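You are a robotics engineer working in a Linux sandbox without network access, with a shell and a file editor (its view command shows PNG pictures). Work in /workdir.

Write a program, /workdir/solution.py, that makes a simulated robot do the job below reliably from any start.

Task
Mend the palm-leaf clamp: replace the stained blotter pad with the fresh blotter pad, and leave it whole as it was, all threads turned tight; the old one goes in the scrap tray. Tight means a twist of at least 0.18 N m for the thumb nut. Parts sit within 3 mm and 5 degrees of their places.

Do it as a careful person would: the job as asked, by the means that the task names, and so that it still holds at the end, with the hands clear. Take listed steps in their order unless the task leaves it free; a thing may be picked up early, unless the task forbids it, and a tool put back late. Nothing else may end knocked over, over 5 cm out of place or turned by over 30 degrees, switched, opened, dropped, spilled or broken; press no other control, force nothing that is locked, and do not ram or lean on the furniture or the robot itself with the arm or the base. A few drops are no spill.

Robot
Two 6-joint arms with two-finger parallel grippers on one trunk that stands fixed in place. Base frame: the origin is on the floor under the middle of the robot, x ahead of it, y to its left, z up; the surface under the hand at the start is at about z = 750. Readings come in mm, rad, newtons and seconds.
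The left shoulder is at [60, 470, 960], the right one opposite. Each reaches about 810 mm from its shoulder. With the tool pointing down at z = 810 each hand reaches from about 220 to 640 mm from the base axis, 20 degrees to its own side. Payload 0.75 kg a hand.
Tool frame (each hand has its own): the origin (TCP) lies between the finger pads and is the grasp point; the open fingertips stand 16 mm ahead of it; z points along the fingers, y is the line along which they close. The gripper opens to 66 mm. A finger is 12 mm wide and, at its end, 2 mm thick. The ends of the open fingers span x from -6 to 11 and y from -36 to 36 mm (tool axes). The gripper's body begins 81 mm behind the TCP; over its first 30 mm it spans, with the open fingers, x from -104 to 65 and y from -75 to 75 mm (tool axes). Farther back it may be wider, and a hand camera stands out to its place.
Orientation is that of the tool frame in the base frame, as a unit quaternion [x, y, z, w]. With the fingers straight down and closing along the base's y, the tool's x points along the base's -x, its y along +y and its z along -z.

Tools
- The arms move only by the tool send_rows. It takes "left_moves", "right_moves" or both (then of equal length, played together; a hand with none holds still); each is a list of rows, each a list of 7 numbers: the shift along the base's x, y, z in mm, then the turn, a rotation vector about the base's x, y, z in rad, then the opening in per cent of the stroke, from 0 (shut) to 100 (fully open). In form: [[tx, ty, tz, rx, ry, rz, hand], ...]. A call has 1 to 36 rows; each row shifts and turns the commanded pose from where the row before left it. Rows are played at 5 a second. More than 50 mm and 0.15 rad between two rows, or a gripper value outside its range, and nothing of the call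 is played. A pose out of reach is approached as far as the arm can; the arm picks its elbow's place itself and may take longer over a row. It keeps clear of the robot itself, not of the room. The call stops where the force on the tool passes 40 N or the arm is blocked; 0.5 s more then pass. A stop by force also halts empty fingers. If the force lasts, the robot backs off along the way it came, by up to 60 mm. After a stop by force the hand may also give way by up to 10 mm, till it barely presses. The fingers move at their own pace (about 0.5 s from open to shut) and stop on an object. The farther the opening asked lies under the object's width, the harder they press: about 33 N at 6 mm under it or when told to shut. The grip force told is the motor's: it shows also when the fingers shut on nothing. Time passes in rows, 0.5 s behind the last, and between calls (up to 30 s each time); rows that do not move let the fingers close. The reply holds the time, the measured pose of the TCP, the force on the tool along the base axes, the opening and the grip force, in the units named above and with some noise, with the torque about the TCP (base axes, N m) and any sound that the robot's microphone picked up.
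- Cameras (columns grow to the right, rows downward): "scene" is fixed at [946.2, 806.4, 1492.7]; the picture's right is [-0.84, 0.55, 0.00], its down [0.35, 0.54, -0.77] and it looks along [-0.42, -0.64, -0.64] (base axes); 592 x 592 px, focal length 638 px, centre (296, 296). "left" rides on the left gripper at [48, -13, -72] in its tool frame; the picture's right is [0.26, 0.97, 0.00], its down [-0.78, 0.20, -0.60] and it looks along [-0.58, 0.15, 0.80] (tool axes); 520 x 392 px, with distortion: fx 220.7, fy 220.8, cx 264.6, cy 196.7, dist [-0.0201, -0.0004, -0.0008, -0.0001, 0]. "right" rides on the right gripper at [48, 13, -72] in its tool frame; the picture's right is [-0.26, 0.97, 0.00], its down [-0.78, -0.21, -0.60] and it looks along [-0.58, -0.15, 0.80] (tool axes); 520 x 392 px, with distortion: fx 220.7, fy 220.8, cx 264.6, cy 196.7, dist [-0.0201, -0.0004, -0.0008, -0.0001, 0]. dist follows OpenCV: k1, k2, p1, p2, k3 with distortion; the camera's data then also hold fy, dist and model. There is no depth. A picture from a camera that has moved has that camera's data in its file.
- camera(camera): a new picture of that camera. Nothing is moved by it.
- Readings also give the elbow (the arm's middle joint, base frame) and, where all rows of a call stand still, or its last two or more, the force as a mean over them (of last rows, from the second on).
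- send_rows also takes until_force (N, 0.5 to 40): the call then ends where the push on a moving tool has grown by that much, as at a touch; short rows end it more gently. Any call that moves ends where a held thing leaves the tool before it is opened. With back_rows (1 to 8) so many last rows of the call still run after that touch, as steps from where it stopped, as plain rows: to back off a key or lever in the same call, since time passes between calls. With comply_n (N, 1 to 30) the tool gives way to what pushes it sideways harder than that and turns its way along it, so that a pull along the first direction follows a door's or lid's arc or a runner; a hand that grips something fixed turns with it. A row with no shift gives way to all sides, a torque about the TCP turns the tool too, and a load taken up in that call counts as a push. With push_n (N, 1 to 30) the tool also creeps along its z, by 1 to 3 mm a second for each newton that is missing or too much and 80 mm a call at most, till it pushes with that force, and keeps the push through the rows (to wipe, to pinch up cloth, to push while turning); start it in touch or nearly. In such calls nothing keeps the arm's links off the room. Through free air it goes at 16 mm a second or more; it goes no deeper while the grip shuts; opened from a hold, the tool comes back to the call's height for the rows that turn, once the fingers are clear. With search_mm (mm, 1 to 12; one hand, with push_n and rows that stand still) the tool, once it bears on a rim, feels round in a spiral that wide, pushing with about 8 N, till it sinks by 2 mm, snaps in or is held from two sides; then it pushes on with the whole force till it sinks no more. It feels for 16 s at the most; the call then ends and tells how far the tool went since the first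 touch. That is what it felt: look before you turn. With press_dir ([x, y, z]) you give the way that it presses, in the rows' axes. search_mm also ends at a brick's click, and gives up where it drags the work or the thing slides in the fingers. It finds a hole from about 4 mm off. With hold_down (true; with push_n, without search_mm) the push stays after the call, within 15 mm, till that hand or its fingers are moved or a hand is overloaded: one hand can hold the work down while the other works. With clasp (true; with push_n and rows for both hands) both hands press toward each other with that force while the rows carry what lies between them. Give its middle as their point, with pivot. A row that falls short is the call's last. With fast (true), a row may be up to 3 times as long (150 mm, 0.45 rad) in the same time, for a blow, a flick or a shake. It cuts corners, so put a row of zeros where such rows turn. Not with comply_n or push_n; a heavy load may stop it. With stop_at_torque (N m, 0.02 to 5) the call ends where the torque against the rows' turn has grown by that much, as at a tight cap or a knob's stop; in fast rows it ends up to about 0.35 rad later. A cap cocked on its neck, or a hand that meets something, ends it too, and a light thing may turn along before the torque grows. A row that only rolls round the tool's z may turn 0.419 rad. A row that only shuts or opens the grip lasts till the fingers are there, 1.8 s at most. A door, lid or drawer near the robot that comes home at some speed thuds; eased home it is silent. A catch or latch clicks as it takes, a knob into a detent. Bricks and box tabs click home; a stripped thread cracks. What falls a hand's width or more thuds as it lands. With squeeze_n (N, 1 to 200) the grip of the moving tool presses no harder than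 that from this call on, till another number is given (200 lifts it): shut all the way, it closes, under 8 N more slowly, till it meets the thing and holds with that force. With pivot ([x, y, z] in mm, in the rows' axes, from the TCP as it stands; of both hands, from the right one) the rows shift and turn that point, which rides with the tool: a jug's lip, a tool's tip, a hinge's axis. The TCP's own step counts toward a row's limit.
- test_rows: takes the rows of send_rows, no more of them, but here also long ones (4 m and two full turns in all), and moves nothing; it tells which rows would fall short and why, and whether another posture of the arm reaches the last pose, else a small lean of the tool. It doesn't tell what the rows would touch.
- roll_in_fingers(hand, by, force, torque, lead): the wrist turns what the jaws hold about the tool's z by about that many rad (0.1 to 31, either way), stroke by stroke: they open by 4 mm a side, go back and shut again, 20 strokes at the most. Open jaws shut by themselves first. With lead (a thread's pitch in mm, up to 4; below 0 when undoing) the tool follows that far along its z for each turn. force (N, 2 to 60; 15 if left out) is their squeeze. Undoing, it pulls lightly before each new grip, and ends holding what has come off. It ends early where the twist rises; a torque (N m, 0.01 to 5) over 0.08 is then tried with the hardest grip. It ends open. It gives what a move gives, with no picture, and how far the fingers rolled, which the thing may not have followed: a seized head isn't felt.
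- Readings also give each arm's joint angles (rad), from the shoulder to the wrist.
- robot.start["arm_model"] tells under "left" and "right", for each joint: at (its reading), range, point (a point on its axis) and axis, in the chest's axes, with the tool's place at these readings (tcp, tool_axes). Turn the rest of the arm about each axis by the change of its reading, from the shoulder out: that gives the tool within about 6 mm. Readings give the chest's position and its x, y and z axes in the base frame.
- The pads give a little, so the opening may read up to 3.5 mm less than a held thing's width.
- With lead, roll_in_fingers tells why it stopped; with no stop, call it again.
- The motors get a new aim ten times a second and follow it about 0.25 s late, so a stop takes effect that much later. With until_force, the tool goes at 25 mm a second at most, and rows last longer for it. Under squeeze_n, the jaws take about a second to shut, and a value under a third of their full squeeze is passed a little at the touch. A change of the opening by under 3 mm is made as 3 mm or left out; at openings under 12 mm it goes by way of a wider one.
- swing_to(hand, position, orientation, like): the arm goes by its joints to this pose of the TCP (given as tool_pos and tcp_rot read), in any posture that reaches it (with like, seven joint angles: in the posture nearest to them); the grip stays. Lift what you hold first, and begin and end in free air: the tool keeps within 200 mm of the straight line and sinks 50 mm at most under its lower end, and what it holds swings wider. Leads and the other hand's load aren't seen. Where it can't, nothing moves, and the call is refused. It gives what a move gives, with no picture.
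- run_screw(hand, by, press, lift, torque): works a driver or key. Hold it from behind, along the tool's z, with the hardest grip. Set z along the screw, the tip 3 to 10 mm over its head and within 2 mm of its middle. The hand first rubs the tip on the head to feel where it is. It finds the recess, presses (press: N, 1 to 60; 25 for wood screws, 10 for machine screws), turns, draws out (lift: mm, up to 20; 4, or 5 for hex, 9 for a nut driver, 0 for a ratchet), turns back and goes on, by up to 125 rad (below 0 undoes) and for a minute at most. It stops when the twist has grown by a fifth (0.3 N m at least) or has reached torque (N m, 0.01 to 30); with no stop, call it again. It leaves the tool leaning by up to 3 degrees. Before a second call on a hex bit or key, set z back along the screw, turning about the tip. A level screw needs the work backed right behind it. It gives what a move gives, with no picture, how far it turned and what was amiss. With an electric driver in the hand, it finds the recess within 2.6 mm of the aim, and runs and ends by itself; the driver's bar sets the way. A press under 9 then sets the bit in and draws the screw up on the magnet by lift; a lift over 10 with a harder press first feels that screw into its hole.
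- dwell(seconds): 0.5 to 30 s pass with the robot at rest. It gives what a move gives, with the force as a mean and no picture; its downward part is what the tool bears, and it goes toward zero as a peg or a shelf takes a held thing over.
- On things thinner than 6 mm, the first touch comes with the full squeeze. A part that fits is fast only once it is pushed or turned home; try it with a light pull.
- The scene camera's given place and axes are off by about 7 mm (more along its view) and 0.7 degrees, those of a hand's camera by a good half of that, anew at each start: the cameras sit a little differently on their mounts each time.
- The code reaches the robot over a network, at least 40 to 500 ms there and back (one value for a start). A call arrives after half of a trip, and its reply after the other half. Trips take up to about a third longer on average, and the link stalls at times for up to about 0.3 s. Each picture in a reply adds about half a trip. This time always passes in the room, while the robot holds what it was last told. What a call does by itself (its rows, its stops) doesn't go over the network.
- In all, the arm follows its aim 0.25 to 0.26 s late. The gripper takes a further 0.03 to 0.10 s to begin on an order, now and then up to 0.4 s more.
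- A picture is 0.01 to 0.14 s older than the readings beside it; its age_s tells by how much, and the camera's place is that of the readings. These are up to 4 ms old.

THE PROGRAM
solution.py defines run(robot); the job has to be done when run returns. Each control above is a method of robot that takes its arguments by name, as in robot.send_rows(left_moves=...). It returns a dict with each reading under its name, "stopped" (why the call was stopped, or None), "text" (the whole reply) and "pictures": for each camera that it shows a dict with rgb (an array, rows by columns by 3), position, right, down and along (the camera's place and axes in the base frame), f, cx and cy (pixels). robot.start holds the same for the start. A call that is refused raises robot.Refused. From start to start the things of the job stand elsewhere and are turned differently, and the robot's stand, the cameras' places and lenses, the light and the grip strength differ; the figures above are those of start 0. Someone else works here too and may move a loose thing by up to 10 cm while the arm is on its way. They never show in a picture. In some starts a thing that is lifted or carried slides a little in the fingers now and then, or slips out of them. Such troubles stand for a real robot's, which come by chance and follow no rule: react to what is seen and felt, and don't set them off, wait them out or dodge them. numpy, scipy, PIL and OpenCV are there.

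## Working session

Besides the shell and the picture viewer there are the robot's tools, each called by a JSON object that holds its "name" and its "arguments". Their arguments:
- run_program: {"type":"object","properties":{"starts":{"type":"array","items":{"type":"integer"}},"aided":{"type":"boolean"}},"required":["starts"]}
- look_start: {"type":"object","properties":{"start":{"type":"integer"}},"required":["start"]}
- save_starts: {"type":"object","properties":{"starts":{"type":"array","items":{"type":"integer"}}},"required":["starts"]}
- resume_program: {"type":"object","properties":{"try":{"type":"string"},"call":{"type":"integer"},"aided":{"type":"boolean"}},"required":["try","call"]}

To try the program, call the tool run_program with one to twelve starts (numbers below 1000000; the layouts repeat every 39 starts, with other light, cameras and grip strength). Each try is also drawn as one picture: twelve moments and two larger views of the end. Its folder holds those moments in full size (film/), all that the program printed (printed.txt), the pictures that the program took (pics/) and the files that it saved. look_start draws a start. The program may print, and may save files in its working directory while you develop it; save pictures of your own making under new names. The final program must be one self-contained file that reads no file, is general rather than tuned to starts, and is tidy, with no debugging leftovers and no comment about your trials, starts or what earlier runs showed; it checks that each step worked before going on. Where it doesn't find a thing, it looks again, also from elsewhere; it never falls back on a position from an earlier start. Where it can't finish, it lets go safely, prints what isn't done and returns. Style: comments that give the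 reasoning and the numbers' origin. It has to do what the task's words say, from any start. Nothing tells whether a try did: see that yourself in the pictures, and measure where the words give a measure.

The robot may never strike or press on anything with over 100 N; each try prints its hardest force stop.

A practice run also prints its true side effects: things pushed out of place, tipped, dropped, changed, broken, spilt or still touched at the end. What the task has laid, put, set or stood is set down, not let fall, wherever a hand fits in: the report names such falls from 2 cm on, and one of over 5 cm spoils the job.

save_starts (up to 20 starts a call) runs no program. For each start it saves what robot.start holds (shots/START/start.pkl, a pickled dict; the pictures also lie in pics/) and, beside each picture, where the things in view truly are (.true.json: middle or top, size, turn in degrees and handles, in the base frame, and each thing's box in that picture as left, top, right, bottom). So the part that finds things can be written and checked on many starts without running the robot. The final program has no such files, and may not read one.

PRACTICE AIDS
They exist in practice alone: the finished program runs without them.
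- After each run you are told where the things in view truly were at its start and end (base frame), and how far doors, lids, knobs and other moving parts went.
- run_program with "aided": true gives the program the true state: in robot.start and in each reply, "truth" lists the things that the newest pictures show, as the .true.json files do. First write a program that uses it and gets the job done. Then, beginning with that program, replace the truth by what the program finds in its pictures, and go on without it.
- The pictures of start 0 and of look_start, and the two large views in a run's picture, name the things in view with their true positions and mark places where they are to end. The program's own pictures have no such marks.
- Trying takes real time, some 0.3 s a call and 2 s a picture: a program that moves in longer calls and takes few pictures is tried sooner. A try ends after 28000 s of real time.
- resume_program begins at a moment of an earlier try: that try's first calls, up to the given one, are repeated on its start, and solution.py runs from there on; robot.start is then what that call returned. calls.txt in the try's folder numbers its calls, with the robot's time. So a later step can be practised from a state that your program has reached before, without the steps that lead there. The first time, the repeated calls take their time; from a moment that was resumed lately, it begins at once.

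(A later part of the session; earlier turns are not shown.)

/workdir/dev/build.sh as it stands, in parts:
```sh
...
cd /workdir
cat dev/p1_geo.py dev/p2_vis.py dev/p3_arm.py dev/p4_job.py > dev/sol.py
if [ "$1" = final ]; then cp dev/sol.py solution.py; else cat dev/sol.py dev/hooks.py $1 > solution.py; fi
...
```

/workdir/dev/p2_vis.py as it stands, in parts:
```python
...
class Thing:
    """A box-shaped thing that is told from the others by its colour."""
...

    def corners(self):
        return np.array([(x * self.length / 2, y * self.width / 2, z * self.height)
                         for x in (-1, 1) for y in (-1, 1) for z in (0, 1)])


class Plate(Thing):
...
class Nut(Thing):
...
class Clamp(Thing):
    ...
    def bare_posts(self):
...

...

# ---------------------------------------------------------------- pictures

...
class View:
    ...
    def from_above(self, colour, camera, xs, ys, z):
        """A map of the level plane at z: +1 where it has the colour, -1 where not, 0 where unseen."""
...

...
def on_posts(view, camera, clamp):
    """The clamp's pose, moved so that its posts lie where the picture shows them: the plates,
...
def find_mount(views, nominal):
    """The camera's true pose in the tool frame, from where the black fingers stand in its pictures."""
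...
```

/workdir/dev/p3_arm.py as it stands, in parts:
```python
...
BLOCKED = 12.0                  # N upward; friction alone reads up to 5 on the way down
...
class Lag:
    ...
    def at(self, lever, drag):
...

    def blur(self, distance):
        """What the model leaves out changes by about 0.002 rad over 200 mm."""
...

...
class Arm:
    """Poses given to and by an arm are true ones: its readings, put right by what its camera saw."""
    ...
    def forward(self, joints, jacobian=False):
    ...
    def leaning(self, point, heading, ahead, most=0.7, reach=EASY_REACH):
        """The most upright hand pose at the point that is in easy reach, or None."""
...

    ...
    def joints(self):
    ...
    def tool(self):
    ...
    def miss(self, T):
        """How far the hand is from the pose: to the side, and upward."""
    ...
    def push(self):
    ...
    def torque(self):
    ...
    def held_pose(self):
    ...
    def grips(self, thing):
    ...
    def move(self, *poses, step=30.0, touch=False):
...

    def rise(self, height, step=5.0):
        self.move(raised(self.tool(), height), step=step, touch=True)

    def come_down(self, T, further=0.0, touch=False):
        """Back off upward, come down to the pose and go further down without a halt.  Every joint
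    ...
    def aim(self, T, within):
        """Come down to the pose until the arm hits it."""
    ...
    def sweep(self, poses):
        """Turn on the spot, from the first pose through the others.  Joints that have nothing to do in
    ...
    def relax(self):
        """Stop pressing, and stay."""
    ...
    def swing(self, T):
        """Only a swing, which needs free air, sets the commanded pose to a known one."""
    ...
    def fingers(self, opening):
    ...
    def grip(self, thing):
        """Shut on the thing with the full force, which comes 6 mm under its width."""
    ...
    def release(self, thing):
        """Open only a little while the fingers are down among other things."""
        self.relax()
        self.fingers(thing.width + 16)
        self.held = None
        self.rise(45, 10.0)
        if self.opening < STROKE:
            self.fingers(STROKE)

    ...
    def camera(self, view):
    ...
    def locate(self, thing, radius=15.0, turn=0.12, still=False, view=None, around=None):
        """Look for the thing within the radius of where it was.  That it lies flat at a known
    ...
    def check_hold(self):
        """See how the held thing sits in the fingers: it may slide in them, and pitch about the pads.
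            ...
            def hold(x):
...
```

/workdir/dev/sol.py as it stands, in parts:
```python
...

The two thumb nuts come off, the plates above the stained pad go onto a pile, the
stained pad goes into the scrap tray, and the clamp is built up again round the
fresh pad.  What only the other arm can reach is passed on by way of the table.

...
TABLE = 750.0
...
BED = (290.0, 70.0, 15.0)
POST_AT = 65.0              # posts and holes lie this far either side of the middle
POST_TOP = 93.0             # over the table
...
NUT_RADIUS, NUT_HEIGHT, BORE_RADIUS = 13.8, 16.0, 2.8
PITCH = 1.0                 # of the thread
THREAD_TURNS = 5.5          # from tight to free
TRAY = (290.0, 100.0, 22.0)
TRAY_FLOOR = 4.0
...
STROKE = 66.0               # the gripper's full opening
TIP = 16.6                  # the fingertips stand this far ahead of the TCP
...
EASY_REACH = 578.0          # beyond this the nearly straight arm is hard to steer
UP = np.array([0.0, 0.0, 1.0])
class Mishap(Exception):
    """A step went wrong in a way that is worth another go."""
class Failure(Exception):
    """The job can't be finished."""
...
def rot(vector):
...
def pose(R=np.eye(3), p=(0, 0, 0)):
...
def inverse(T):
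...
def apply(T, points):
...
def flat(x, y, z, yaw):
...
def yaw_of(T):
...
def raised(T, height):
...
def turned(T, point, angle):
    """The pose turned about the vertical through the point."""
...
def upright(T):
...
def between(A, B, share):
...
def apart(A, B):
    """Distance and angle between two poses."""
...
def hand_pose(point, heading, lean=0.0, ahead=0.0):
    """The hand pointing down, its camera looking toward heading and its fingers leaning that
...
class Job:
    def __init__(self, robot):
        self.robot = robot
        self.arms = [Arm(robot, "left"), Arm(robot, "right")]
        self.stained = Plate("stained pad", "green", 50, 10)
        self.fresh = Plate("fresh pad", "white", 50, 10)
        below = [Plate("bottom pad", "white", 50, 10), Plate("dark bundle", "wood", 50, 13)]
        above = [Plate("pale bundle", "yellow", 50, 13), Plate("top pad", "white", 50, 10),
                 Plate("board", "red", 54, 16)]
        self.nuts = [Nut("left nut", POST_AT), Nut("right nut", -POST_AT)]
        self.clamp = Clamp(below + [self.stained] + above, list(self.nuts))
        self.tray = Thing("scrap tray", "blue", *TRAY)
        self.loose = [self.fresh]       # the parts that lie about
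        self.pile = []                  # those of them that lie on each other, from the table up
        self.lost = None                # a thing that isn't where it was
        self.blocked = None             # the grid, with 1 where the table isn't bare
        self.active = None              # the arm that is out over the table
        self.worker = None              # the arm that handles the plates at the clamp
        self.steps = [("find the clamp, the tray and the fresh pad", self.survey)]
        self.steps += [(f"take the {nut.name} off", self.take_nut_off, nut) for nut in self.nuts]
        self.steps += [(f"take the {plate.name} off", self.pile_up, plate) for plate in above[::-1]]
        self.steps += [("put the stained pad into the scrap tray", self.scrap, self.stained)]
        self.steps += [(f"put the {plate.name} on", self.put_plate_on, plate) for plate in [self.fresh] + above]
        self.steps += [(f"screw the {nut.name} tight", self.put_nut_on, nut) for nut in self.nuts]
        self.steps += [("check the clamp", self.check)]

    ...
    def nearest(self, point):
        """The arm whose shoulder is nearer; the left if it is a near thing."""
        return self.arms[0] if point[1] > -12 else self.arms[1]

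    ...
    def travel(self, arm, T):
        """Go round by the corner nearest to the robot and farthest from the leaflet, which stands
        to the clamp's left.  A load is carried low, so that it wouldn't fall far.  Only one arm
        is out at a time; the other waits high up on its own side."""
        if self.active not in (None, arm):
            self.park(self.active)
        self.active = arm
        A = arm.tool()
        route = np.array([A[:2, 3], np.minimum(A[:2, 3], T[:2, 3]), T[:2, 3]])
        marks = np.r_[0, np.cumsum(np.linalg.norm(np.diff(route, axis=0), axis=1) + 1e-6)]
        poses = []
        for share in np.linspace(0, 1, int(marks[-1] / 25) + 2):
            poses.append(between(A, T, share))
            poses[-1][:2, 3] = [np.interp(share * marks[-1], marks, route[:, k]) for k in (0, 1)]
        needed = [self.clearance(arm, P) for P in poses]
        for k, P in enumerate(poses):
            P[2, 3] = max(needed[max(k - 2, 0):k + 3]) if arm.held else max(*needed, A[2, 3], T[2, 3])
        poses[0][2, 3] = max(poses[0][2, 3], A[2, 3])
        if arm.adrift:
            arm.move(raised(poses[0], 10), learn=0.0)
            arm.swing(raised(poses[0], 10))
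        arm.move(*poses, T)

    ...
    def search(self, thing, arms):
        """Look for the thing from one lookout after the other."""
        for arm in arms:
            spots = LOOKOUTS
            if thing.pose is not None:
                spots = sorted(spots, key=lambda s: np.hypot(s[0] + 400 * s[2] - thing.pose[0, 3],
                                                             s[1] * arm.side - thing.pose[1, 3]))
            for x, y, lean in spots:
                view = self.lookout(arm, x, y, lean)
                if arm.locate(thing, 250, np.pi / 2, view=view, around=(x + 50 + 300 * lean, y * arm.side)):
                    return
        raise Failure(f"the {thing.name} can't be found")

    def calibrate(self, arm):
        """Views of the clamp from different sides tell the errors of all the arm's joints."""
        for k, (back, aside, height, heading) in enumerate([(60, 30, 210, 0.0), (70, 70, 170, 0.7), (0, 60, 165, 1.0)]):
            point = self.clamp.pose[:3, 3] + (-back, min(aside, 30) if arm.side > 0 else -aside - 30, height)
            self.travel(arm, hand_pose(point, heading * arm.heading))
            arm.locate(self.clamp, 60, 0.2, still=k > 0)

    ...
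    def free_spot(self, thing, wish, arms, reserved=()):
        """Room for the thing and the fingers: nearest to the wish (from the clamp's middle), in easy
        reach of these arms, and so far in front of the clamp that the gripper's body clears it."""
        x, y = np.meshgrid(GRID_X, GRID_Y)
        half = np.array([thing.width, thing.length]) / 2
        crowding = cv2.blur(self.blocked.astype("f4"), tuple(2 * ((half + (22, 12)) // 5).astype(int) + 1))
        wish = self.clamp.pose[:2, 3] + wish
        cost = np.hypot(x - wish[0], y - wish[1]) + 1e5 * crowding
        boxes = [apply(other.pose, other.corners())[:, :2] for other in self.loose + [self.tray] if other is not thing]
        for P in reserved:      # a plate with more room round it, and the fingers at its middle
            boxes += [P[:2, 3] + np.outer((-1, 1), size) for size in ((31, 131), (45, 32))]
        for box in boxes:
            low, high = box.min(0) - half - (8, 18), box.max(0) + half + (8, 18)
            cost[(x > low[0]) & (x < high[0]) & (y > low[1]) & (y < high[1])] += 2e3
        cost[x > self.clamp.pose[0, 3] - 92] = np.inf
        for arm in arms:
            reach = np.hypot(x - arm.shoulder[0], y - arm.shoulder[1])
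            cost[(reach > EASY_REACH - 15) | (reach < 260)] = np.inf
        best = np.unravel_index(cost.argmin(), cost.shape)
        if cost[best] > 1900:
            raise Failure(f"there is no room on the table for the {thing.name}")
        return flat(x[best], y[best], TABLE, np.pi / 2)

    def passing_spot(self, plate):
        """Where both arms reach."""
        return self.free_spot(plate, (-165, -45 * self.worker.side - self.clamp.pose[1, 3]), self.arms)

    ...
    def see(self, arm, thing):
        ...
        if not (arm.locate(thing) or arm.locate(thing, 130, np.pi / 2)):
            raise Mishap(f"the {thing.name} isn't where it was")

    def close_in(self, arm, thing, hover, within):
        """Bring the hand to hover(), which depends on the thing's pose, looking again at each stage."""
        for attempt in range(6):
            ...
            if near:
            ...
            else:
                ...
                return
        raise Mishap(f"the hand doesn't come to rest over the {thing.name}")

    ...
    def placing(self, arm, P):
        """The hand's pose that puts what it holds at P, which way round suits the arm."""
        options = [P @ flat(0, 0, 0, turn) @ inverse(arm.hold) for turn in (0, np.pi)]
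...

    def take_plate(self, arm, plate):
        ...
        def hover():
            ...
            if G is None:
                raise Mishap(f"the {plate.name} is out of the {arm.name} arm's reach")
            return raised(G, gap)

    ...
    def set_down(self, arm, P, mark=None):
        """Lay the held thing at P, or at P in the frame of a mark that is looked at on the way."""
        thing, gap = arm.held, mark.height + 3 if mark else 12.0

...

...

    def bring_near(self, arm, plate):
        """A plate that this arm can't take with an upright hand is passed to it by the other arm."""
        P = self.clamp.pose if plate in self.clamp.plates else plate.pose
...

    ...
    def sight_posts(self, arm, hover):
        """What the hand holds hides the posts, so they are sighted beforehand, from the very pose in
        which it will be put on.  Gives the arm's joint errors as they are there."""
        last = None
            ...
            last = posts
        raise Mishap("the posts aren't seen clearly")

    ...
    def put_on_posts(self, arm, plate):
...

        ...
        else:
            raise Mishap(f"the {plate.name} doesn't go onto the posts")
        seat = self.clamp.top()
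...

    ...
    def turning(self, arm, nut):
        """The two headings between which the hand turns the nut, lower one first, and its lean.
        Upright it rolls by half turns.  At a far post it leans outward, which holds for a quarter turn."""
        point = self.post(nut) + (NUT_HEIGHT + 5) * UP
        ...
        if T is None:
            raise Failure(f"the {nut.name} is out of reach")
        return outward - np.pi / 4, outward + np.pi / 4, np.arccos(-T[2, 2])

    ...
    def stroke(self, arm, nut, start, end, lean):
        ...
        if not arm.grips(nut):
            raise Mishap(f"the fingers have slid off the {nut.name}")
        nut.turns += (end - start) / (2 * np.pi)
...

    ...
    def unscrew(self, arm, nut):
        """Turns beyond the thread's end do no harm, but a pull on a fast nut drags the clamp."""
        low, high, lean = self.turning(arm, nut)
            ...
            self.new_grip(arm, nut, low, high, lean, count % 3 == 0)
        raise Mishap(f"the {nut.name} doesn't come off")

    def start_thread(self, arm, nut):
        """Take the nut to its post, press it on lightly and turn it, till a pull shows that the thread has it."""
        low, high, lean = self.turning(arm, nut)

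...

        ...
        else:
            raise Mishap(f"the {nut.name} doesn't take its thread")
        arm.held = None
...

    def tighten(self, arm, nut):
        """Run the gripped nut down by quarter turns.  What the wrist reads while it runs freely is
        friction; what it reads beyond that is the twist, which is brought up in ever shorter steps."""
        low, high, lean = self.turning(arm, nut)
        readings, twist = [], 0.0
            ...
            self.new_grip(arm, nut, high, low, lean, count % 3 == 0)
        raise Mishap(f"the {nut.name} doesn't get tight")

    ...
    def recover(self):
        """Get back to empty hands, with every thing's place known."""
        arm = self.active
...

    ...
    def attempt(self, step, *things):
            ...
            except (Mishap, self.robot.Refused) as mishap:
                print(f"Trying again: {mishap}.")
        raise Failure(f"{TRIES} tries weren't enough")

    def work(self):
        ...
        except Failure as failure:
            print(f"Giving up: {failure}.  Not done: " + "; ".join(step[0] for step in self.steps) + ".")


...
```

```bash
cd /workdir; python - <<'E'
s=open('dev/p3_arm.py').read()
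s=s.replace('''    def rise(self, height, step=5.0):
        self.move(raised(self.tool(), height), step=step, touch=True)
''','''    def rise(self, height, step=10.0, touch=False):
        self.move(raised(self.tool(), height), step=step, touch=touch)
''').replace('''        self.rise(45, 10.0)
''','''        self.rise(45)
''')
open('dev/p3_arm.py','w').write(s)
E
cat > dev/p4_job.py <<'E'

# ---------------------------------------------------------------- the job

# Where a hand looks round from (x, y toward its own side, lean); high enough to pass over the leaflet.
LOOKOUTS = [(330, 130, 0.26), (250, 60, 0.0), (250, 280, 0.0), (420, 200, 0.26), (340, 300, 0.26), (330, 20, 0.26)]
LOOKOUT_HEIGHT = TABLE + 290
# The table in front of the robot, as a grid on which free room is sought.
GRID_X, GRID_Y = np.arange(150, 600, 5.0), np.arange(-450, 455, 5.0)
NUT_DEPTH = 11.0        # a nut is turned about the point this far ahead of the TCP, 5 mm under its top
# A chamfer catches what is within 1.8 mm.  After two straight tries, aims 1.3 mm to each side are tried.
AIMS = [(0, 0), (0, 0)] + [(1.3 * np.cos(a), 1.3 * np.sin(a)) for a in 2 * np.pi / 3 * np.array([0, 1, 2, 0.5, 1.5, 2.5])]
TIGHT = 0.25            # N m: the 0.18 asked for and twice the noise of 0.03; the fingers slip at about 0.35
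TIGHT_ENOUGH = 0.21     # N m, where they slip sooner
SEAT_STIFFNESS = 0.17   # N m for each rad that a seated nut is turned on
WRIST_FRICTION = 0.08   # N m, till it has been measured
TRIES = 6               # of each step


class Job:
    def __init__(self, robot):
        self.robot = robot
        self.mishaps = (Mishap, robot.Refused, np.linalg.LinAlgError)
        self.arms = [Arm(robot, "left"), Arm(robot, "right")]
        self.stained = Plate("stained pad", "green", 50, 10)
        self.fresh = Plate("fresh pad", "white", 50, 10)
        below = [Plate("bottom pad", "white", 50, 10), Plate("dark bundle", "wood", 50, 13)]
        above = [Plate("pale bundle", "yellow", 50, 13), Plate("top pad", "white", 50, 10),
                 Plate("board", "red", 54, 16)]
        self.nuts = [Nut("left nut", POST_AT), Nut("right nut", -POST_AT)]
        for a, b in (self.nuts, (self.fresh, above[1])):
            a.twin, b.twin = b, a
        self.clamp = Clamp(below + [self.stained] + above, list(self.nuts))
        self.tray = Thing("scrap tray", "blue", *TRAY)
        self.loose = [self.fresh]       # the parts that lie about
        self.pile = []                  # those of them that lie on each other, from the table up
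        self.lost = None                # a thing that isn't where it was
        self.blocked = None             # the grid, with 1 where the table isn't bare
        self.shunned = []               # places where something went wrong with a load
        self.active = self.arms[0]      # the arm that is out over the table
        self.worker = None              # the arm that handles the plates at the clamp
        self.steps = [("find the clamp, the tray and the fresh pad", self.survey)]
        self.steps += [(f"take the {nut.name} off", self.take_nut_off, nut) for nut in self.nuts]
        self.steps += [(f"take the {plate.name} off", self.pile_up, plate) for plate in above[::-1]]
        self.steps += [("put the stained pad into the scrap tray", self.scrap, self.stained)]
        self.steps += [(f"put the {plate.name} on", self.put_plate_on, plate) for plate in [self.fresh] + above]
        self.steps += [(f"screw the {nut.name} tight", self.put_nut_on, nut) for nut in self.nuts]
        self.steps += [("look the clamp over", self.look_over)]

    # ---- getting about

    def nearest(self, point):
        """The arm whose shoulder is nearer; the left if it is a near thing."""
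        return self.arms[0] if point[1] > -12 else self.arms[1]

    def other(self, arm):
        return self.arms[arm is self.arms[0]]

    def park(self, arm):
        self.travel(arm, hand_pose((230, 330 * arm.side, TABLE + 240), arm.heading / 2))

    def clearance(self, arm, T):
        """The height of the TCP at which hand and load, placed as in T, pass 15 mm over all that is known."""
        points = apply(T, [(x, y, TIP + 4) for x in (-50, 50) for y in (-55, 55)])
        points[:, 2] = T[2, 3] - TIP - 4
        if arm.held:
            points = np.vstack([points, apply(T @ arm.hold, arm.held.corners())])
        low, high = points.min(0) - 15, points.max(0) + 15
        top = TABLE + NUT_HEIGHT
        for thing in [self.clamp, self.tray] + self.loose:
            if thing.pose is not None:
                box = apply(thing.pose, thing.corners())
                if np.all(box.min(0)[:2] < high[:2]) and np.all(box.max(0)[:2] > low[:2]):
                    top = max(top, box[:, 2].max())
        return top + T[2, 3] - low[2]

    def travel(self, arm, T):
        """Go round by the corner nearest to the robot and farthest from the leaflet, which stands
        to the clamp's left.  A load is carried low, so that it wouldn't fall far.  Only one arm
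        is out at a time; the other waits high up on its own side."""
        if self.active is not arm:
            self.park(self.active)
        self.active = arm
        A = arm.tool()
        route = np.array([A[:2, 3], np.minimum(A[:2, 3], T[:2, 3]), T[:2, 3]])
        marks = np.r_[0, np.cumsum(np.linalg.norm(np.diff(route, axis=0), axis=1) + 1e-6)]
        poses = []
        for share in np.linspace(0, 1, int(marks[-1] / 25) + 2):
            poses.append(between(A, T, share))
            poses[-1][:2, 3] = [np.interp(share * marks[-1], marks, route[:, k]) for k in (0, 1)]
        needed = [self.clearance(arm, P) for P in poses]
        for k, P in enumerate(poses):
            P[2, 3] = max(needed[max(k - 2, 0):k + 3]) if arm.held else max(*needed, A[2, 3], T[2, 3])
        poses[0][2, 3] = max(poses[0][2, 3], A[2, 3])
        if arm.adrift:
            arm.move(raised(poses[0], 10))
            arm.swing(raised(poses[0], 10))
        arm.move(*poses, T)

    def lookout(self, arm, x, y, lean):
        self.travel(arm, hand_pose((x, y * arm.side, LOOKOUT_HEIGHT), 0.0, lean))
        return arm.view()

    # ---- finding things

    def search(self, thing, arms):
        """Look for the thing from one lookout after the other, beginning near where it was."""
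        for arm in arms:
            spots = LOOKOUTS
            if thing.pose is not None:
                spots = sorted(spots, key=lambda s: np.hypot(s[0] + 400 * s[2] - thing.pose[0, 3],
                                                             s[1] * arm.side - thing.pose[1, 3]))
            for x, y, lean in spots:
                view = self.lookout(arm, x, y, lean)
                if arm.locate(thing, 250, np.pi / 2, view=view, around=(x + 50 + 300 * lean, y * arm.side)):
                    return
        raise Failure(f"the {thing.name} can't be found")

    def calibrate(self, arm):
        """Views of the clamp from different sides tell the errors of all the arm's joints."""
        for k, (back, aside, height, heading) in enumerate([(60, 30, 210, 0.0), (70, 70, 170, 0.7), (0, 60, 165, 1.0)]):
            point = self.clamp.pose[:3, 3] + (-back, min(aside, 30) if arm.side > 0 else -aside - 30, height)
            self.travel(arm, hand_pose(point, heading * arm.heading))
            arm.locate(self.clamp, 60, 0.2, still=k > 0)

    def survey(self):
        for arm in self.arms:
            first = arm.view(arm.robot.start["pictures"][arm.name])
            arm.swing(hand_pose((260, 250 * arm.side, LOOKOUT_HEIGHT), 0.0, 0.1))
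            arm.mount = find_mount([first, arm.view()], arm.given_mount)
        self.search(self.clamp, self.arms)
        self.worker = self.nearest(self.clamp.pose[:3, 3])
        self.calibrate(self.worker)
        views = [(self.worker, self.lookout(self.worker, *spot)) for spot in LOOKOUTS[1:3]]
        helper, measured = self.other(self.worker), self.clamp.pose
        for spot in (LOOKOUTS[5], LOOKOUTS[1], LOOKOUTS[0]):
            views.append((helper, self.lookout(helper, *spot)))
            helper.locate(self.clamp, 80, 0.25, still=True, view=views[-1][1])
        self.clamp.pose = measured
        self.clamp.place_parts()
        for thing in (self.tray, self.fresh):
            self.search(thing, self.arms[::-1])
        bare = np.max([view.from_above("wood", arm.camera(view), GRID_X, GRID_Y, TABLE) for arm, view in views], 0)
        blocked = cv2.morphologyEx((bare <= 0).astype("u1"), cv2.MORPH_OPEN, np.ones((2, 2)))    # knots and glints
        # The robot's own stand is tall, and the hand widens upward: keep 20 mm more from the near side.
        self.blocked = cv2.dilate(blocked, np.ones((1, 5)), anchor=(4, 0))

    def free_spot(self, thing, wish, arms, reserved=()):
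        """Room for the thing and the fingers: nearest to the wish (from the clamp's middle), in easy
        reach of these arms, and so far in front of the clamp that the gripper's body (75 mm) clears
        a nut on it (14 mm) with room to spare."""
        x, y = np.meshgrid(GRID_X, GRID_Y)
        half = np.array([thing.width, thing.length]) / 2
        crowding = cv2.blur(self.blocked.astype("f4"), tuple(2 * ((half + (22, 12)) // 5).astype(int) + 1))
        wish = self.clamp.pose[:2, 3] + wish
        cost = np.hypot(x - wish[0], y - wish[1]) + 1e5 * crowding
        boxes = [apply(other.pose, other.corners())[:, :2] for other in self.loose + [self.tray] if other is not thing]
        for P in reserved:      # a plate with more room round it, and the fingers at its middle
            boxes += [P[:2, 3] + np.outer((-1, 1), size) for size in ((31, 131), (45, 32))]
        for box in boxes:
            beside = 22 if np.ptp(box[:, 1]) > 100 and isinstance(thing, Plate) else 8
            low, high = box.min(0) - half - (beside, 18), box.max(0) + half + (beside, 18)
            cost[(x > low[0]) & (x < high[0]) & (y > low[1]) & (y < high[1])] += 2e3
        for point in self.shunned:
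            cost[np.hypot(x - point[0], y - point[1]) < 50] += 100
        cost[x > self.clamp.pose[0, 3] - 105] = np.inf
        for arm in arms:
            reach = np.hypot(x - arm.shoulder[0], y - arm.shoulder[1])
            cost[(reach > EASY_REACH - 15) | (reach < 260)] = np.inf
        best = np.unravel_index(cost.argmin(), cost.shape)
        if cost[best] > 1900:
            raise Failure(f"there is no room on the table for the {thing.name}")
        return flat(x[best], y[best], TABLE, np.pi / 2)

    def passing_spot(self, plate):
        """Where both arms reach."""
        return self.free_spot(plate, (-165, -45 * self.worker.side - self.clamp.pose[1, 3]), self.arms)

    def pile_spot(self, plate):
        return self.free_spot(plate, (-165, 100 * self.worker.side), [self.worker], [self.passing_spot(plate)])

    def see(self, arm, thing):
        """Look at a thing from where the hand stands; someone may have moved it by 100 mm."""
        if not (arm.locate(thing) or arm.locate(thing, 130, np.pi / 2)):
            self.lost = thing
            raise Mishap(f"the {thing.name} isn't where it was")

    def close_in(self, arm, thing, hover, within):
        """Bring the hand to hover(), which depends on the thing's pose, looking again at each stage."""
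        for attempt in range(7):
            near = attempt > 0 and arm.miss(hover())[0] < 15 and apart(arm.tool(), hover())[1] < 0.2
            if near:
                arm.aim(hover(), within)
            else:
                self.travel(arm, raised(hover(), 45))
            self.see(arm, thing)
            aside, above = arm.miss(hover())
            if near and aside < 2 * within and abs(above) < 2.5:
                return
        raise Mishap(f"the hand doesn't come to rest over the {thing.name}")

    # ---- carrying

    def strike_off(self, thing):
        for group in (self.clamp.plates, self.clamp.nuts, self.loose, self.pile):
            if thing in group:
                group.remove(thing)

    def lift(self, arm, thing):
        self.strike_off(thing)
        arm.held, arm.hold = thing, inverse(arm.tool()) @ thing.pose
        arm.hold[1, 3] = 0.0        # the fingers centre it
        arm.rise(max(15, self.clearance(arm, arm.tool()) - arm.tool()[2, 3]), 5.0, touch=True)
        arm.check_hold()

    def placing(self, arm, P):
        """The hand's pose that puts what it holds at P, which way round suits the arm."""
        options = [P @ flat(0, 0, 0, turn) @ inverse(arm.hold) for turn in (0, np.pi)]
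        return max(options, key=lambda T: arm.side * T[1, 0])

    def set_down(self, arm, P, mark=None):
        """Lay the held thing at P, or at P in the frame of a mark that is looked at on the way."""
        thing, gap = arm.held, mark.height + 3 if mark else 12.0

        def place():
            return P if mark is None else mark.pose @ P

        def hover():
            return raised(self.placing(arm, place()), gap)

        if mark:    # from straight above the load would hide it
            self.travel(arm, pose(p=(-100, 0, 15)) @ hover())
            self.see(arm, mark)
        self.travel(arm, raised(hover(), 15))
        arm.check_hold()
        arm.aim(hover(), 2.0)
        if mark:
            self.see(arm, mark)
        arm.come_down(hover(), gap + 1.5, touch=True)
        thing.rest, now = place()[2, 3], arm.held_pose()
        if now[2, 3] > thing.rest + 6:
            raise Mishap(f"the {thing.name} doesn't get down")
        arm.release(thing)
        thing.pose, thing.askew = flat(*now[:2, 3], thing.rest, yaw_of(now)), False
        self.loose.append(thing)
        self.see(arm, thing)

    def put_aside(self, arm):
        thing = arm.held
        if isinstance(thing, Plate):
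            return self.set_down(arm, self.free_spot(thing, (-165, -45 * arm.side - self.clamp.pose[1, 3]), [arm]))
        lanes = [self.passing_spot(self.fresh), self.pile_spot(self.fresh)] if self.stained in self.clamp.plates else []
        spot = self.free_spot(thing, (-110, 60 * arm.side), [arm], lanes)
        spot[:3, :3] = rot((arm.heading - yaw_of(arm.tool()) + np.pi + yaw_of(arm.held_pose())) * UP)
        self.set_down(arm, spot)

    # ---- plates

    def plate_grasp(self, arm, plate, P):
        """Where the hand takes the plate if it lies at P, or None if that is out of reach.  It grips 20 mm
        from the middle, where its camera sees both holes; farther off it grips nearer the end and leans.
        The fingertips stay well over what the plate lies on; leaning, their corner dips by 7 mm x sine."""
        heading = yaw_of(P) + np.pi * np.round((0.85 * arm.heading - yaw_of(P)) / np.pi)
        for offset, most, reach in [(20, 0, 588), (20, 0.3, 580), (40, 0.5, 580), (60, 0.6, 585), (85, 0.7, 592)]:
            point = P[:3, 3] - offset * np.array([np.cos(heading), np.sin(heading), 0])
            G = arm.leaning(point + 0.4 * plate.height * UP, heading, TIP, most, reach)
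            if G is not None:
                return P @ inverse(flat(*P[:3, 3], yaw_of(P))) @ raised(G, 7 * np.hypot(*G[:2, 2]))
        return None

    def take_plate(self, arm, plate):
        gap = 0.6 * plate.height + 4.5      # hovering so, the fingertips are 4.5 mm over the plate

        def grasp():
            self.clamp.place_parts()
            G = self.plate_grasp(arm, plate, plate.pose)
            if G is None:
                raise Mishap(f"the {plate.name} is out of the {arm.name} arm's reach")
            return G

        self.close_in(arm, self.clamp if plate in self.clamp.plates else plate, lambda: raised(grasp(), gap), 1.0)
        # Too deep, the fingers would take the plate below as well; they may still sink as they shut.
        margin = 0.4 * plate.height - 2
        for _ in range(5):
            arm.come_down(raised(grasp(), gap), gap)
            aside, above = arm.miss(grasp())
            if aside < 2.5 and abs(above) < margin:
                arm.grip(plate)
                if arm.miss(grasp())[1] > -margin - 0.3:
                    return self.lift(arm, plate)
                arm.fingers(STROKE)
        raise Mishap(f"the fingers don't come to rest beside the {plate.name}")

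    def bring_near(self, arm, plate):
        """A plate that this arm can't take with an upright hand is passed to it by the other arm."""
        G = self.plate_grasp(arm, plate, plate.pose)
        if self.nearest(plate.pose[:3, 3]) is not arm and (G is None or not upright(G)):
            self.take_plate(self.other(arm), plate)
            self.set_down(self.other(arm), self.passing_spot(plate))

    def sight_posts(self, arm, hover):
        """What the hand holds hides the posts, so they are sighted beforehand, from the very pose in
        which it will be put on.  Gives the arm's joint errors as they are there."""
        last = None
        for attempt in range(6):
            if attempt == 0 or arm.miss(hover())[0] > 15:
                self.travel(arm, raised(hover(), 30))
            else:
                arm.move(raised(hover(), 8), hover(), step=8.0)
            view = arm.view()
            if not arm.locate(self.clamp, view=view):
                self.see(arm, self.clamp)
                continue
            self.clamp.pose = on_posts(view, arm.camera(view), self.clamp)
            read = arm.forward(view.joints) @ inverse(arm.forward(view.joints + arm.error)) @ self.clamp.pose
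            posts = apply(read, [(x, 0, POST_TOP) for x in self.clamp.bare_posts()])
            if last is not None and np.abs(posts - last)[:, :2].max() < 1.0:
                return arm.error.copy()
            last = posts
        raise Mishap("the posts aren't seen clearly")

    def holes_height(self, arm):
        """Look at the held plate: how high its underside is at the higher of its holes, over the table."""
        arm.check_hold()
        return apply(inverse(self.clamp.pose) @ arm.held_pose(), [(-POST_AT, 0, 0), (POST_AT, 0, 0)])[:, 2].max()

    def put_on_posts(self, arm, plate):
        """Come down from just over the posts; the plate's height then tells whether they have gone in."""
        def target(height, offset=(0, 0)):
            return self.placing(arm, self.clamp.at(*offset, height))

        self.travel(arm, target(POST_TOP + 15))
        for offset in AIMS:
            if not arm.check_hold():
                raise Mishap(f"the {plate.name} isn't made out in the fingers")
            arm.aim(target(POST_TOP + 5, offset), 0.9)
            arm.come_down(target(POST_TOP + 5, offset), 11.0, touch=True)
            height = self.holes_height(arm)
            if height < POST_TOP - 2.5:
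                break
            arm.rise(18)
        else:
            raise Mishap(f"the {plate.name} doesn't go onto the posts")
        # A post that rubs tips the plate in the fingers till it wedges, so it is levelled stage by stage.
        seat = self.clamp.top()
        for _ in range(7):
            if height > seat + 2.5:
                arm.move(target(max(height - 15, seat - 2), offset), step=4.0, touch=True)
                height = self.holes_height(arm)
        arm.release(plate)
        self.clamp.plates.append(plate)
        self.clamp.place_parts()
        if not arm.locate(self.clamp):
            self.lost = plate
            raise Mishap(f"the {plate.name} isn't seen in its place")

    # ---- nuts

    def turning(self, arm, nut):
        """The two headings between which the hand turns the nut, lower one first, and its lean.
        Upright it rolls by half turns.  At a far post it leans outward, which holds for a quarter turn."""
        point = self.clamp.at(nut.post, 0, POST_TOP + NUT_HEIGHT)[:3, 3]
        if arm.leaning(point, arm.heading, NUT_DEPTH, 0.0) is not None:
            return arm.heading - np.pi / 2, arm.heading + np.pi / 2, 0.0
        outward = np.arctan2(*(point - arm.shoulder)[1::-1])
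        T = arm.leaning(point, outward + np.pi / 4, NUT_DEPTH, 0.6, EASY_REACH + 4)
        if T is None:
            raise Failure(f"the {nut.name} is out of reach")
        return outward - np.pi / 4, outward + np.pi / 4, np.arccos(-T[2, 2])

    @staticmethod
    def nut_grasp(P, heading, lean):
        """The hand on a nut at P; the fingertips stay 5 mm over its underside."""
        return hand_pose(P[:3, 3] + (NUT_HEIGHT - 5 + 6 * np.sin(lean)) * UP, heading, lean, NUT_DEPTH)

    def turn(self, arm, T, P, angle):
        """Turn the hand from the pose T about the axis of a nut at P."""
        count = int(abs(angle) / (0.4 if upright(T) else 0.13)) + 1
        arm.sweep([turned(T, P[:3, 3], a) for a in np.linspace(0, angle, count + 1)])

    def grip_nut(self, arm, nut, heading, lean):
        """With the open fingers beside the nut: a grip off its axis would drag the clamp about."""
        for _ in range(7):
            self.see(arm, nut)
            G = self.nut_grasp(nut.pose, heading, lean)
            aside, above = arm.miss(G)
            if aside < 1.3 and abs(above) < 2.8:
                return arm.grip(nut)
            if aside > 9:
                break
            arm.come_down(G)
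        raise Mishap(f"the fingers don't come to rest beside the {nut.name}")

    def approach_nut(self, arm, nut, heading, lean):
        def hover():
            return raised(self.nut_grasp(nut.pose, heading, lean), 6)

        self.close_in(arm, nut, hover, 1.5)
        arm.come_down(hover(), 6)
        self.grip_nut(arm, nut, heading, lean)

    def stroke(self, arm, nut, start, end, lean):
        """Turn the gripped nut from one heading to the other."""
        self.turn(arm, self.nut_grasp(nut.pose, start, lean), nut.pose, end - start)
        if not arm.grips(nut):
            raise Mishap(f"the fingers have slid off the {nut.name}")
        nut.turns += (end - start) / (2 * np.pi)
        nut.rest = self.clamp.nut_height(nut)

    def new_grip(self, arm, nut, start, end, lean):
        """Open, turn back from the end of a stroke to its start, and grip again."""
        arm.fingers(nut.width + 22)
        self.turn(arm, self.nut_grasp(nut.pose, end, lean), nut.pose, start - end)
        self.grip_nut(arm, nut, start, lean)

    def comes_off(self, arm):
        """Pull ever harder, up to some 15 N: the soft arm rises only if no thread holds the nut."""
        before = arm.tool()
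        for lead in (7, 11, 15, 19):
            arm.move(raised(before, lead), step=6.0, touch=True)
            if arm.miss(before)[1] > 3.5:
                return True
            if arm.push() < -BLOCKED:
                break
        arm.move(before, touch=True)
        arm.relax()
        return False

    def unscrew(self, arm, nut):
        """Turns beyond the thread's end do no harm, but a pull on a fast nut drags the clamp."""
        low, high, lean = self.turning(arm, nut)
        self.clamp.place_parts()
        self.approach_nut(arm, nut, low, lean)
        due = max(THREAD_TURNS, nut.turns) + 0.49
        for _ in range(int((THREAD_TURNS + 4) * 2 * np.pi / (high - low))):
            self.stroke(arm, nut, low, high, lean)
            if nut.turns > due:
                before = arm.tool()
                if self.comes_off(arm):
                    nut.pose = arm.tool() @ inverse(before) @ nut.pose
                    return self.lift(arm, nut)
                due = nut.turns + 0.99
            self.new_grip(arm, nut, low, high, lean)
        raise Mishap(f"the {nut.name} doesn't come off")

    def take_nut(self, arm, nut, lean=0.0):
        self.approach_nut(arm, nut, arm.heading, lean)
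        self.lift(arm, nut)

    def start_thread(self, arm, nut):
        """Take the nut to its post, press it on lightly and turn it, till a pull shows that the thread has it."""
        low, high, lean = self.turning(arm, nut)

        def over_post():
            return self.nut_grasp(self.clamp.at(nut.post, 0, POST_TOP + 5), high, lean)

        error = self.sight_posts(arm, over_post)
        self.take_nut(arm, nut, lean)
        arm.error = error
        for offset in AIMS:
            self.travel(arm, raised(over_post(), 15))
            if not arm.check_hold():
                raise Mishap(f"the {nut.name} isn't made out in the fingers")
            P = self.clamp.at(nut.post + offset[0], offset[1], POST_TOP + 5)
            T = pose(p=(P - over_post() @ arm.hold)[:3, 3]) @ over_post()
            arm.aim(T, 0.9)
            arm.come_down(T, 8.5, touch=True)
            self.turn(arm, raised(T, -8.5), P, low - high)
            if not self.comes_off(arm):
                break
        else:
            raise Mishap(f"the {nut.name} doesn't take its thread")
        arm.held = None
        nut.turns = THREAD_TURNS - (high - low) / (2 * np.pi)
        self.clamp.nuts.append(nut)
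        self.clamp.place_parts()
        self.new_grip(arm, nut, high, low, lean)

    def tighten(self, arm, nut):
        """Run the gripped nut down by quarter turns.  What the wrist reads while it runs freely is
        friction; what it reads beyond that is the twist, which is brought up in ever shorter steps
        till two readings agree, or till it grows no more because the fingers slip."""
        low, high, lean = self.turning(arm, nut)
        readings, most = [], 0.0
        for _ in range(int((THREAD_TURNS + 3) * 2 * np.pi / (high - low))):
            heading, twists = high, [0.0, 0.0]
            while heading > low + 1e-3:
                step = min(np.clip((TIGHT - most) / SEAT_STIFFNESS, 0.15, np.pi / 2), heading - low)
                self.stroke(arm, nut, heading, heading - step, lean)
                heading -= step
                readings.append(arm.torque())
                twists.append(readings[-1] - (np.median(readings[:12]) if len(readings) > 8 else WRIST_FRICTION))
                most = max(*twists[-2:], 0.7 * most)
                if min(twists[-2:]) > TIGHT or TIGHT_ENOUGH < twists[-3] > twists[-1] - 0.015:
                    return
            self.new_grip(arm, nut, high, low, lean)
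        raise Mishap(f"the {nut.name} doesn't get tight")

    # ---- the steps; each begins with empty hands and goes on from wherever a mishap has left things

    def take_nut_off(self, nut):
        if nut in self.clamp.nuts:
            arm = self.nearest(nut.pose[:3, 3])
            self.unscrew(arm, nut)
            self.put_aside(arm)

    def pile_up(self, plate):
        self.bring_near(self.worker, plate)
        self.take_plate(self.worker, plate)
        top = self.pile[-1] if self.pile else None
        self.set_down(self.worker, raised(top.pose, top.height) if top else self.pile_spot(plate))
        self.pile.append(plate)

    def in_tray(self, plate):
        corners = apply(inverse(self.tray.pose) @ plate.pose, plate.corners())
        return np.all(np.abs(corners) < (TRAY[0] / 2, TRAY[1] / 2, TRAY[2]))

    def scrap(self, plate):
        if not self.in_tray(plate):
            arm = self.nearest(self.tray.pose[:3, 3])
            self.bring_near(arm, plate)
            self.take_plate(arm, plate)
            self.set_down(arm, pose(p=(0, 0, TRAY_FLOOR)), self.tray)
        if not self.in_tray(plate):
            raise Mishap(f"the {plate.name} doesn't lie in the tray")

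    def put_plate_on(self, plate):
        arm = self.worker
        if plate not in self.clamp.plates:
            self.bring_near(arm, plate)
            error = self.sight_posts(arm, lambda: self.plate_grasp(arm, plate, self.clamp.at(0, 0, POST_TOP + 5)))
            self.take_plate(arm, plate)
            arm.error = error
            self.put_on_posts(arm, plate)

    def put_nut_on(self, nut):
        arm = self.nearest(self.clamp.at(nut.post, 0, 0)[:3, 3])
        if nut in self.clamp.nuts:
            self.approach_nut(arm, nut, *self.turning(arm, nut)[1:])
        else:
            self.start_thread(arm, nut)
        self.tighten(arm, nut)
        arm.relax()
        arm.fingers(nut.width + 22)
        nut.turns = 0.0
        self.see(arm, nut)
        if nut.pose[2, 3] > self.clamp.nut_height(nut) + 2.5:
            nut.turns = (nut.pose[2, 3] - self.clamp.nut_height(nut)) / PITCH
            self.take_nut_off(nut)
            raise Mishap(f"the {nut.name} jammed before it was down")
        arm.rise(45)
        arm.fingers(STROKE)

    def look_over(self):
        self.search(self.clamp, [self.active, self.other(self.active)])
        self.park(self.active)

    # ---- mishaps

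    def find_again(self, thing):
        """A part that has fallen onto its posts is left there; one that lies on the clamp or against it
        is moved out of the way."""
        arm = self.active
        if isinstance(thing, (Plate, Nut)):
            self.strike_off(thing)
            thing.askew = True
        if not arm.locate(thing, 130, np.pi / 2):
            arm = self.nearest(thing.pose[:3, 3])
            self.search(thing, [arm, self.other(arm)])
        self.lost = None
        if not thing.askew:
            return
        P = inverse(self.clamp.pose) @ thing.pose
        if isinstance(thing, Nut) and np.hypot(P[0, 3] - thing.post, P[1, 3]) < 12:
            thing.askew = False
            self.clamp.nuts.append(thing)
        elif isinstance(thing, Plate) and P[2, 2] > 0.999 and np.all(np.abs(P[:3, 3] - self.clamp.top() * UP) < (9, 9, 5)):
            thing.askew = False
            self.clamp.plates.append(thing)
        else:
            self.loose.append(thing)
        self.clamp.place_parts()

    def clear_clamp(self):
        for thing in list(self.loose):
            corners = apply(inverse(self.clamp.pose) @ thing.pose, thing.corners())[:, :2]
            reach = np.add(BED[:2], 20) / 2
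            if thing.askew and np.all(corners.min(0) < reach) and np.all(corners.max(0) > -reach):
                arm = self.nearest(thing.pose[:3, 3])
                (self.take_nut if isinstance(thing, Nut) else self.take_plate)(arm, thing)
                self.put_aside(arm)

    def empty_hands(self):
        arm = self.active
        arm.fingers(arm.opening)        # gives the fingers time to shut on nothing
        if arm.held and arm.grips(arm.held):
            self.shunned.append(arm.held_pose()[:2, 3])
            arm.rise(30, 5.0, touch=True)
            self.put_aside(arm)
        else:
            if arm.held:
                arm.held.pose, self.lost, arm.held = arm.held_pose(), arm.held, None
            arm.fingers(STROKE)
            arm.rise(60)

    def recover(self):
        """Get back to empty hands, with every thing's place known."""
        lost = self.lost
        if lost and self.active.held:       # the mark that a load was bound for
            self.lost = None
        self.empty_hands()
        for thing in {self.lost, lost} - {None}:
            self.find_again(thing)
        if self.blocked is not None:
            self.clear_clamp()

    def give_up(self):
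        """Put down what is held, on a free spot or else where the hand stands, and take the hand away."""
        arm = self.active
        for way_out in (self.empty_hands, lambda: arm.held and self.lower(arm), lambda: self.park(arm)):
            try:
                way_out()
            except (Failure, *self.mishaps) as trouble:
                print(f"On the way out: {trouble}.")

    @staticmethod
    def lower(arm):
        while arm.held_pose()[2, 3] > TABLE + 3 and arm.push() < BLOCKED:
            arm.rise(-8, touch=True)
        arm.release(arm.held)

    def attempt(self, step, *things):
        for count in range(TRIES):
            try:
                if count:
                    self.recover()
                return step(*things)
            except self.mishaps as mishap:
                print(f"Trying again: {mishap}.")
        raise Failure(f"{TRIES} tries weren't enough")

    def work(self):
        try:
            while self.steps:
                self.attempt(*self.steps[0][1:])
                self.steps.pop(0)
        except Failure as failure:
            print(f"Giving up: {failure}.  Not done: " + "; ".join(step[0] for step in self.steps) + ".")
            self.give_up()


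def run(robot):
    Job(robot).work()
E
python - <<'E'
s=open('/workdir/dev/p2_vis.py').read()
a='''    def corners(self):
        return super().corners() * (1, 1'''
b='''    def at(self, along, across, height):
        return self.pose @ pose(p=(along, across, height))

    def nut_height(self, nut):
        return TABLE + self.top() + PITCH * np.clip(nut.turns, 0, THREAD_TURNS)

    def place_parts(self):
        """Give what is on the clamp the poses that follow from the clamp's own."""
        z = BED[2]
        for plate in self.plates:
            plate.pose, z = self.at(0, 0, z), z + plate.height
        for nut in self.nuts:
            nut.rest = self.nut_height(nut)
            nut.pose = self.at(nut.post, 0, nut.rest - TABLE)

'''
assert a in s
s=s.replace(a,b+a)
open('/workdir/dev/p2_vis.py','w').write(s)
E
```

```text
(no output)
```

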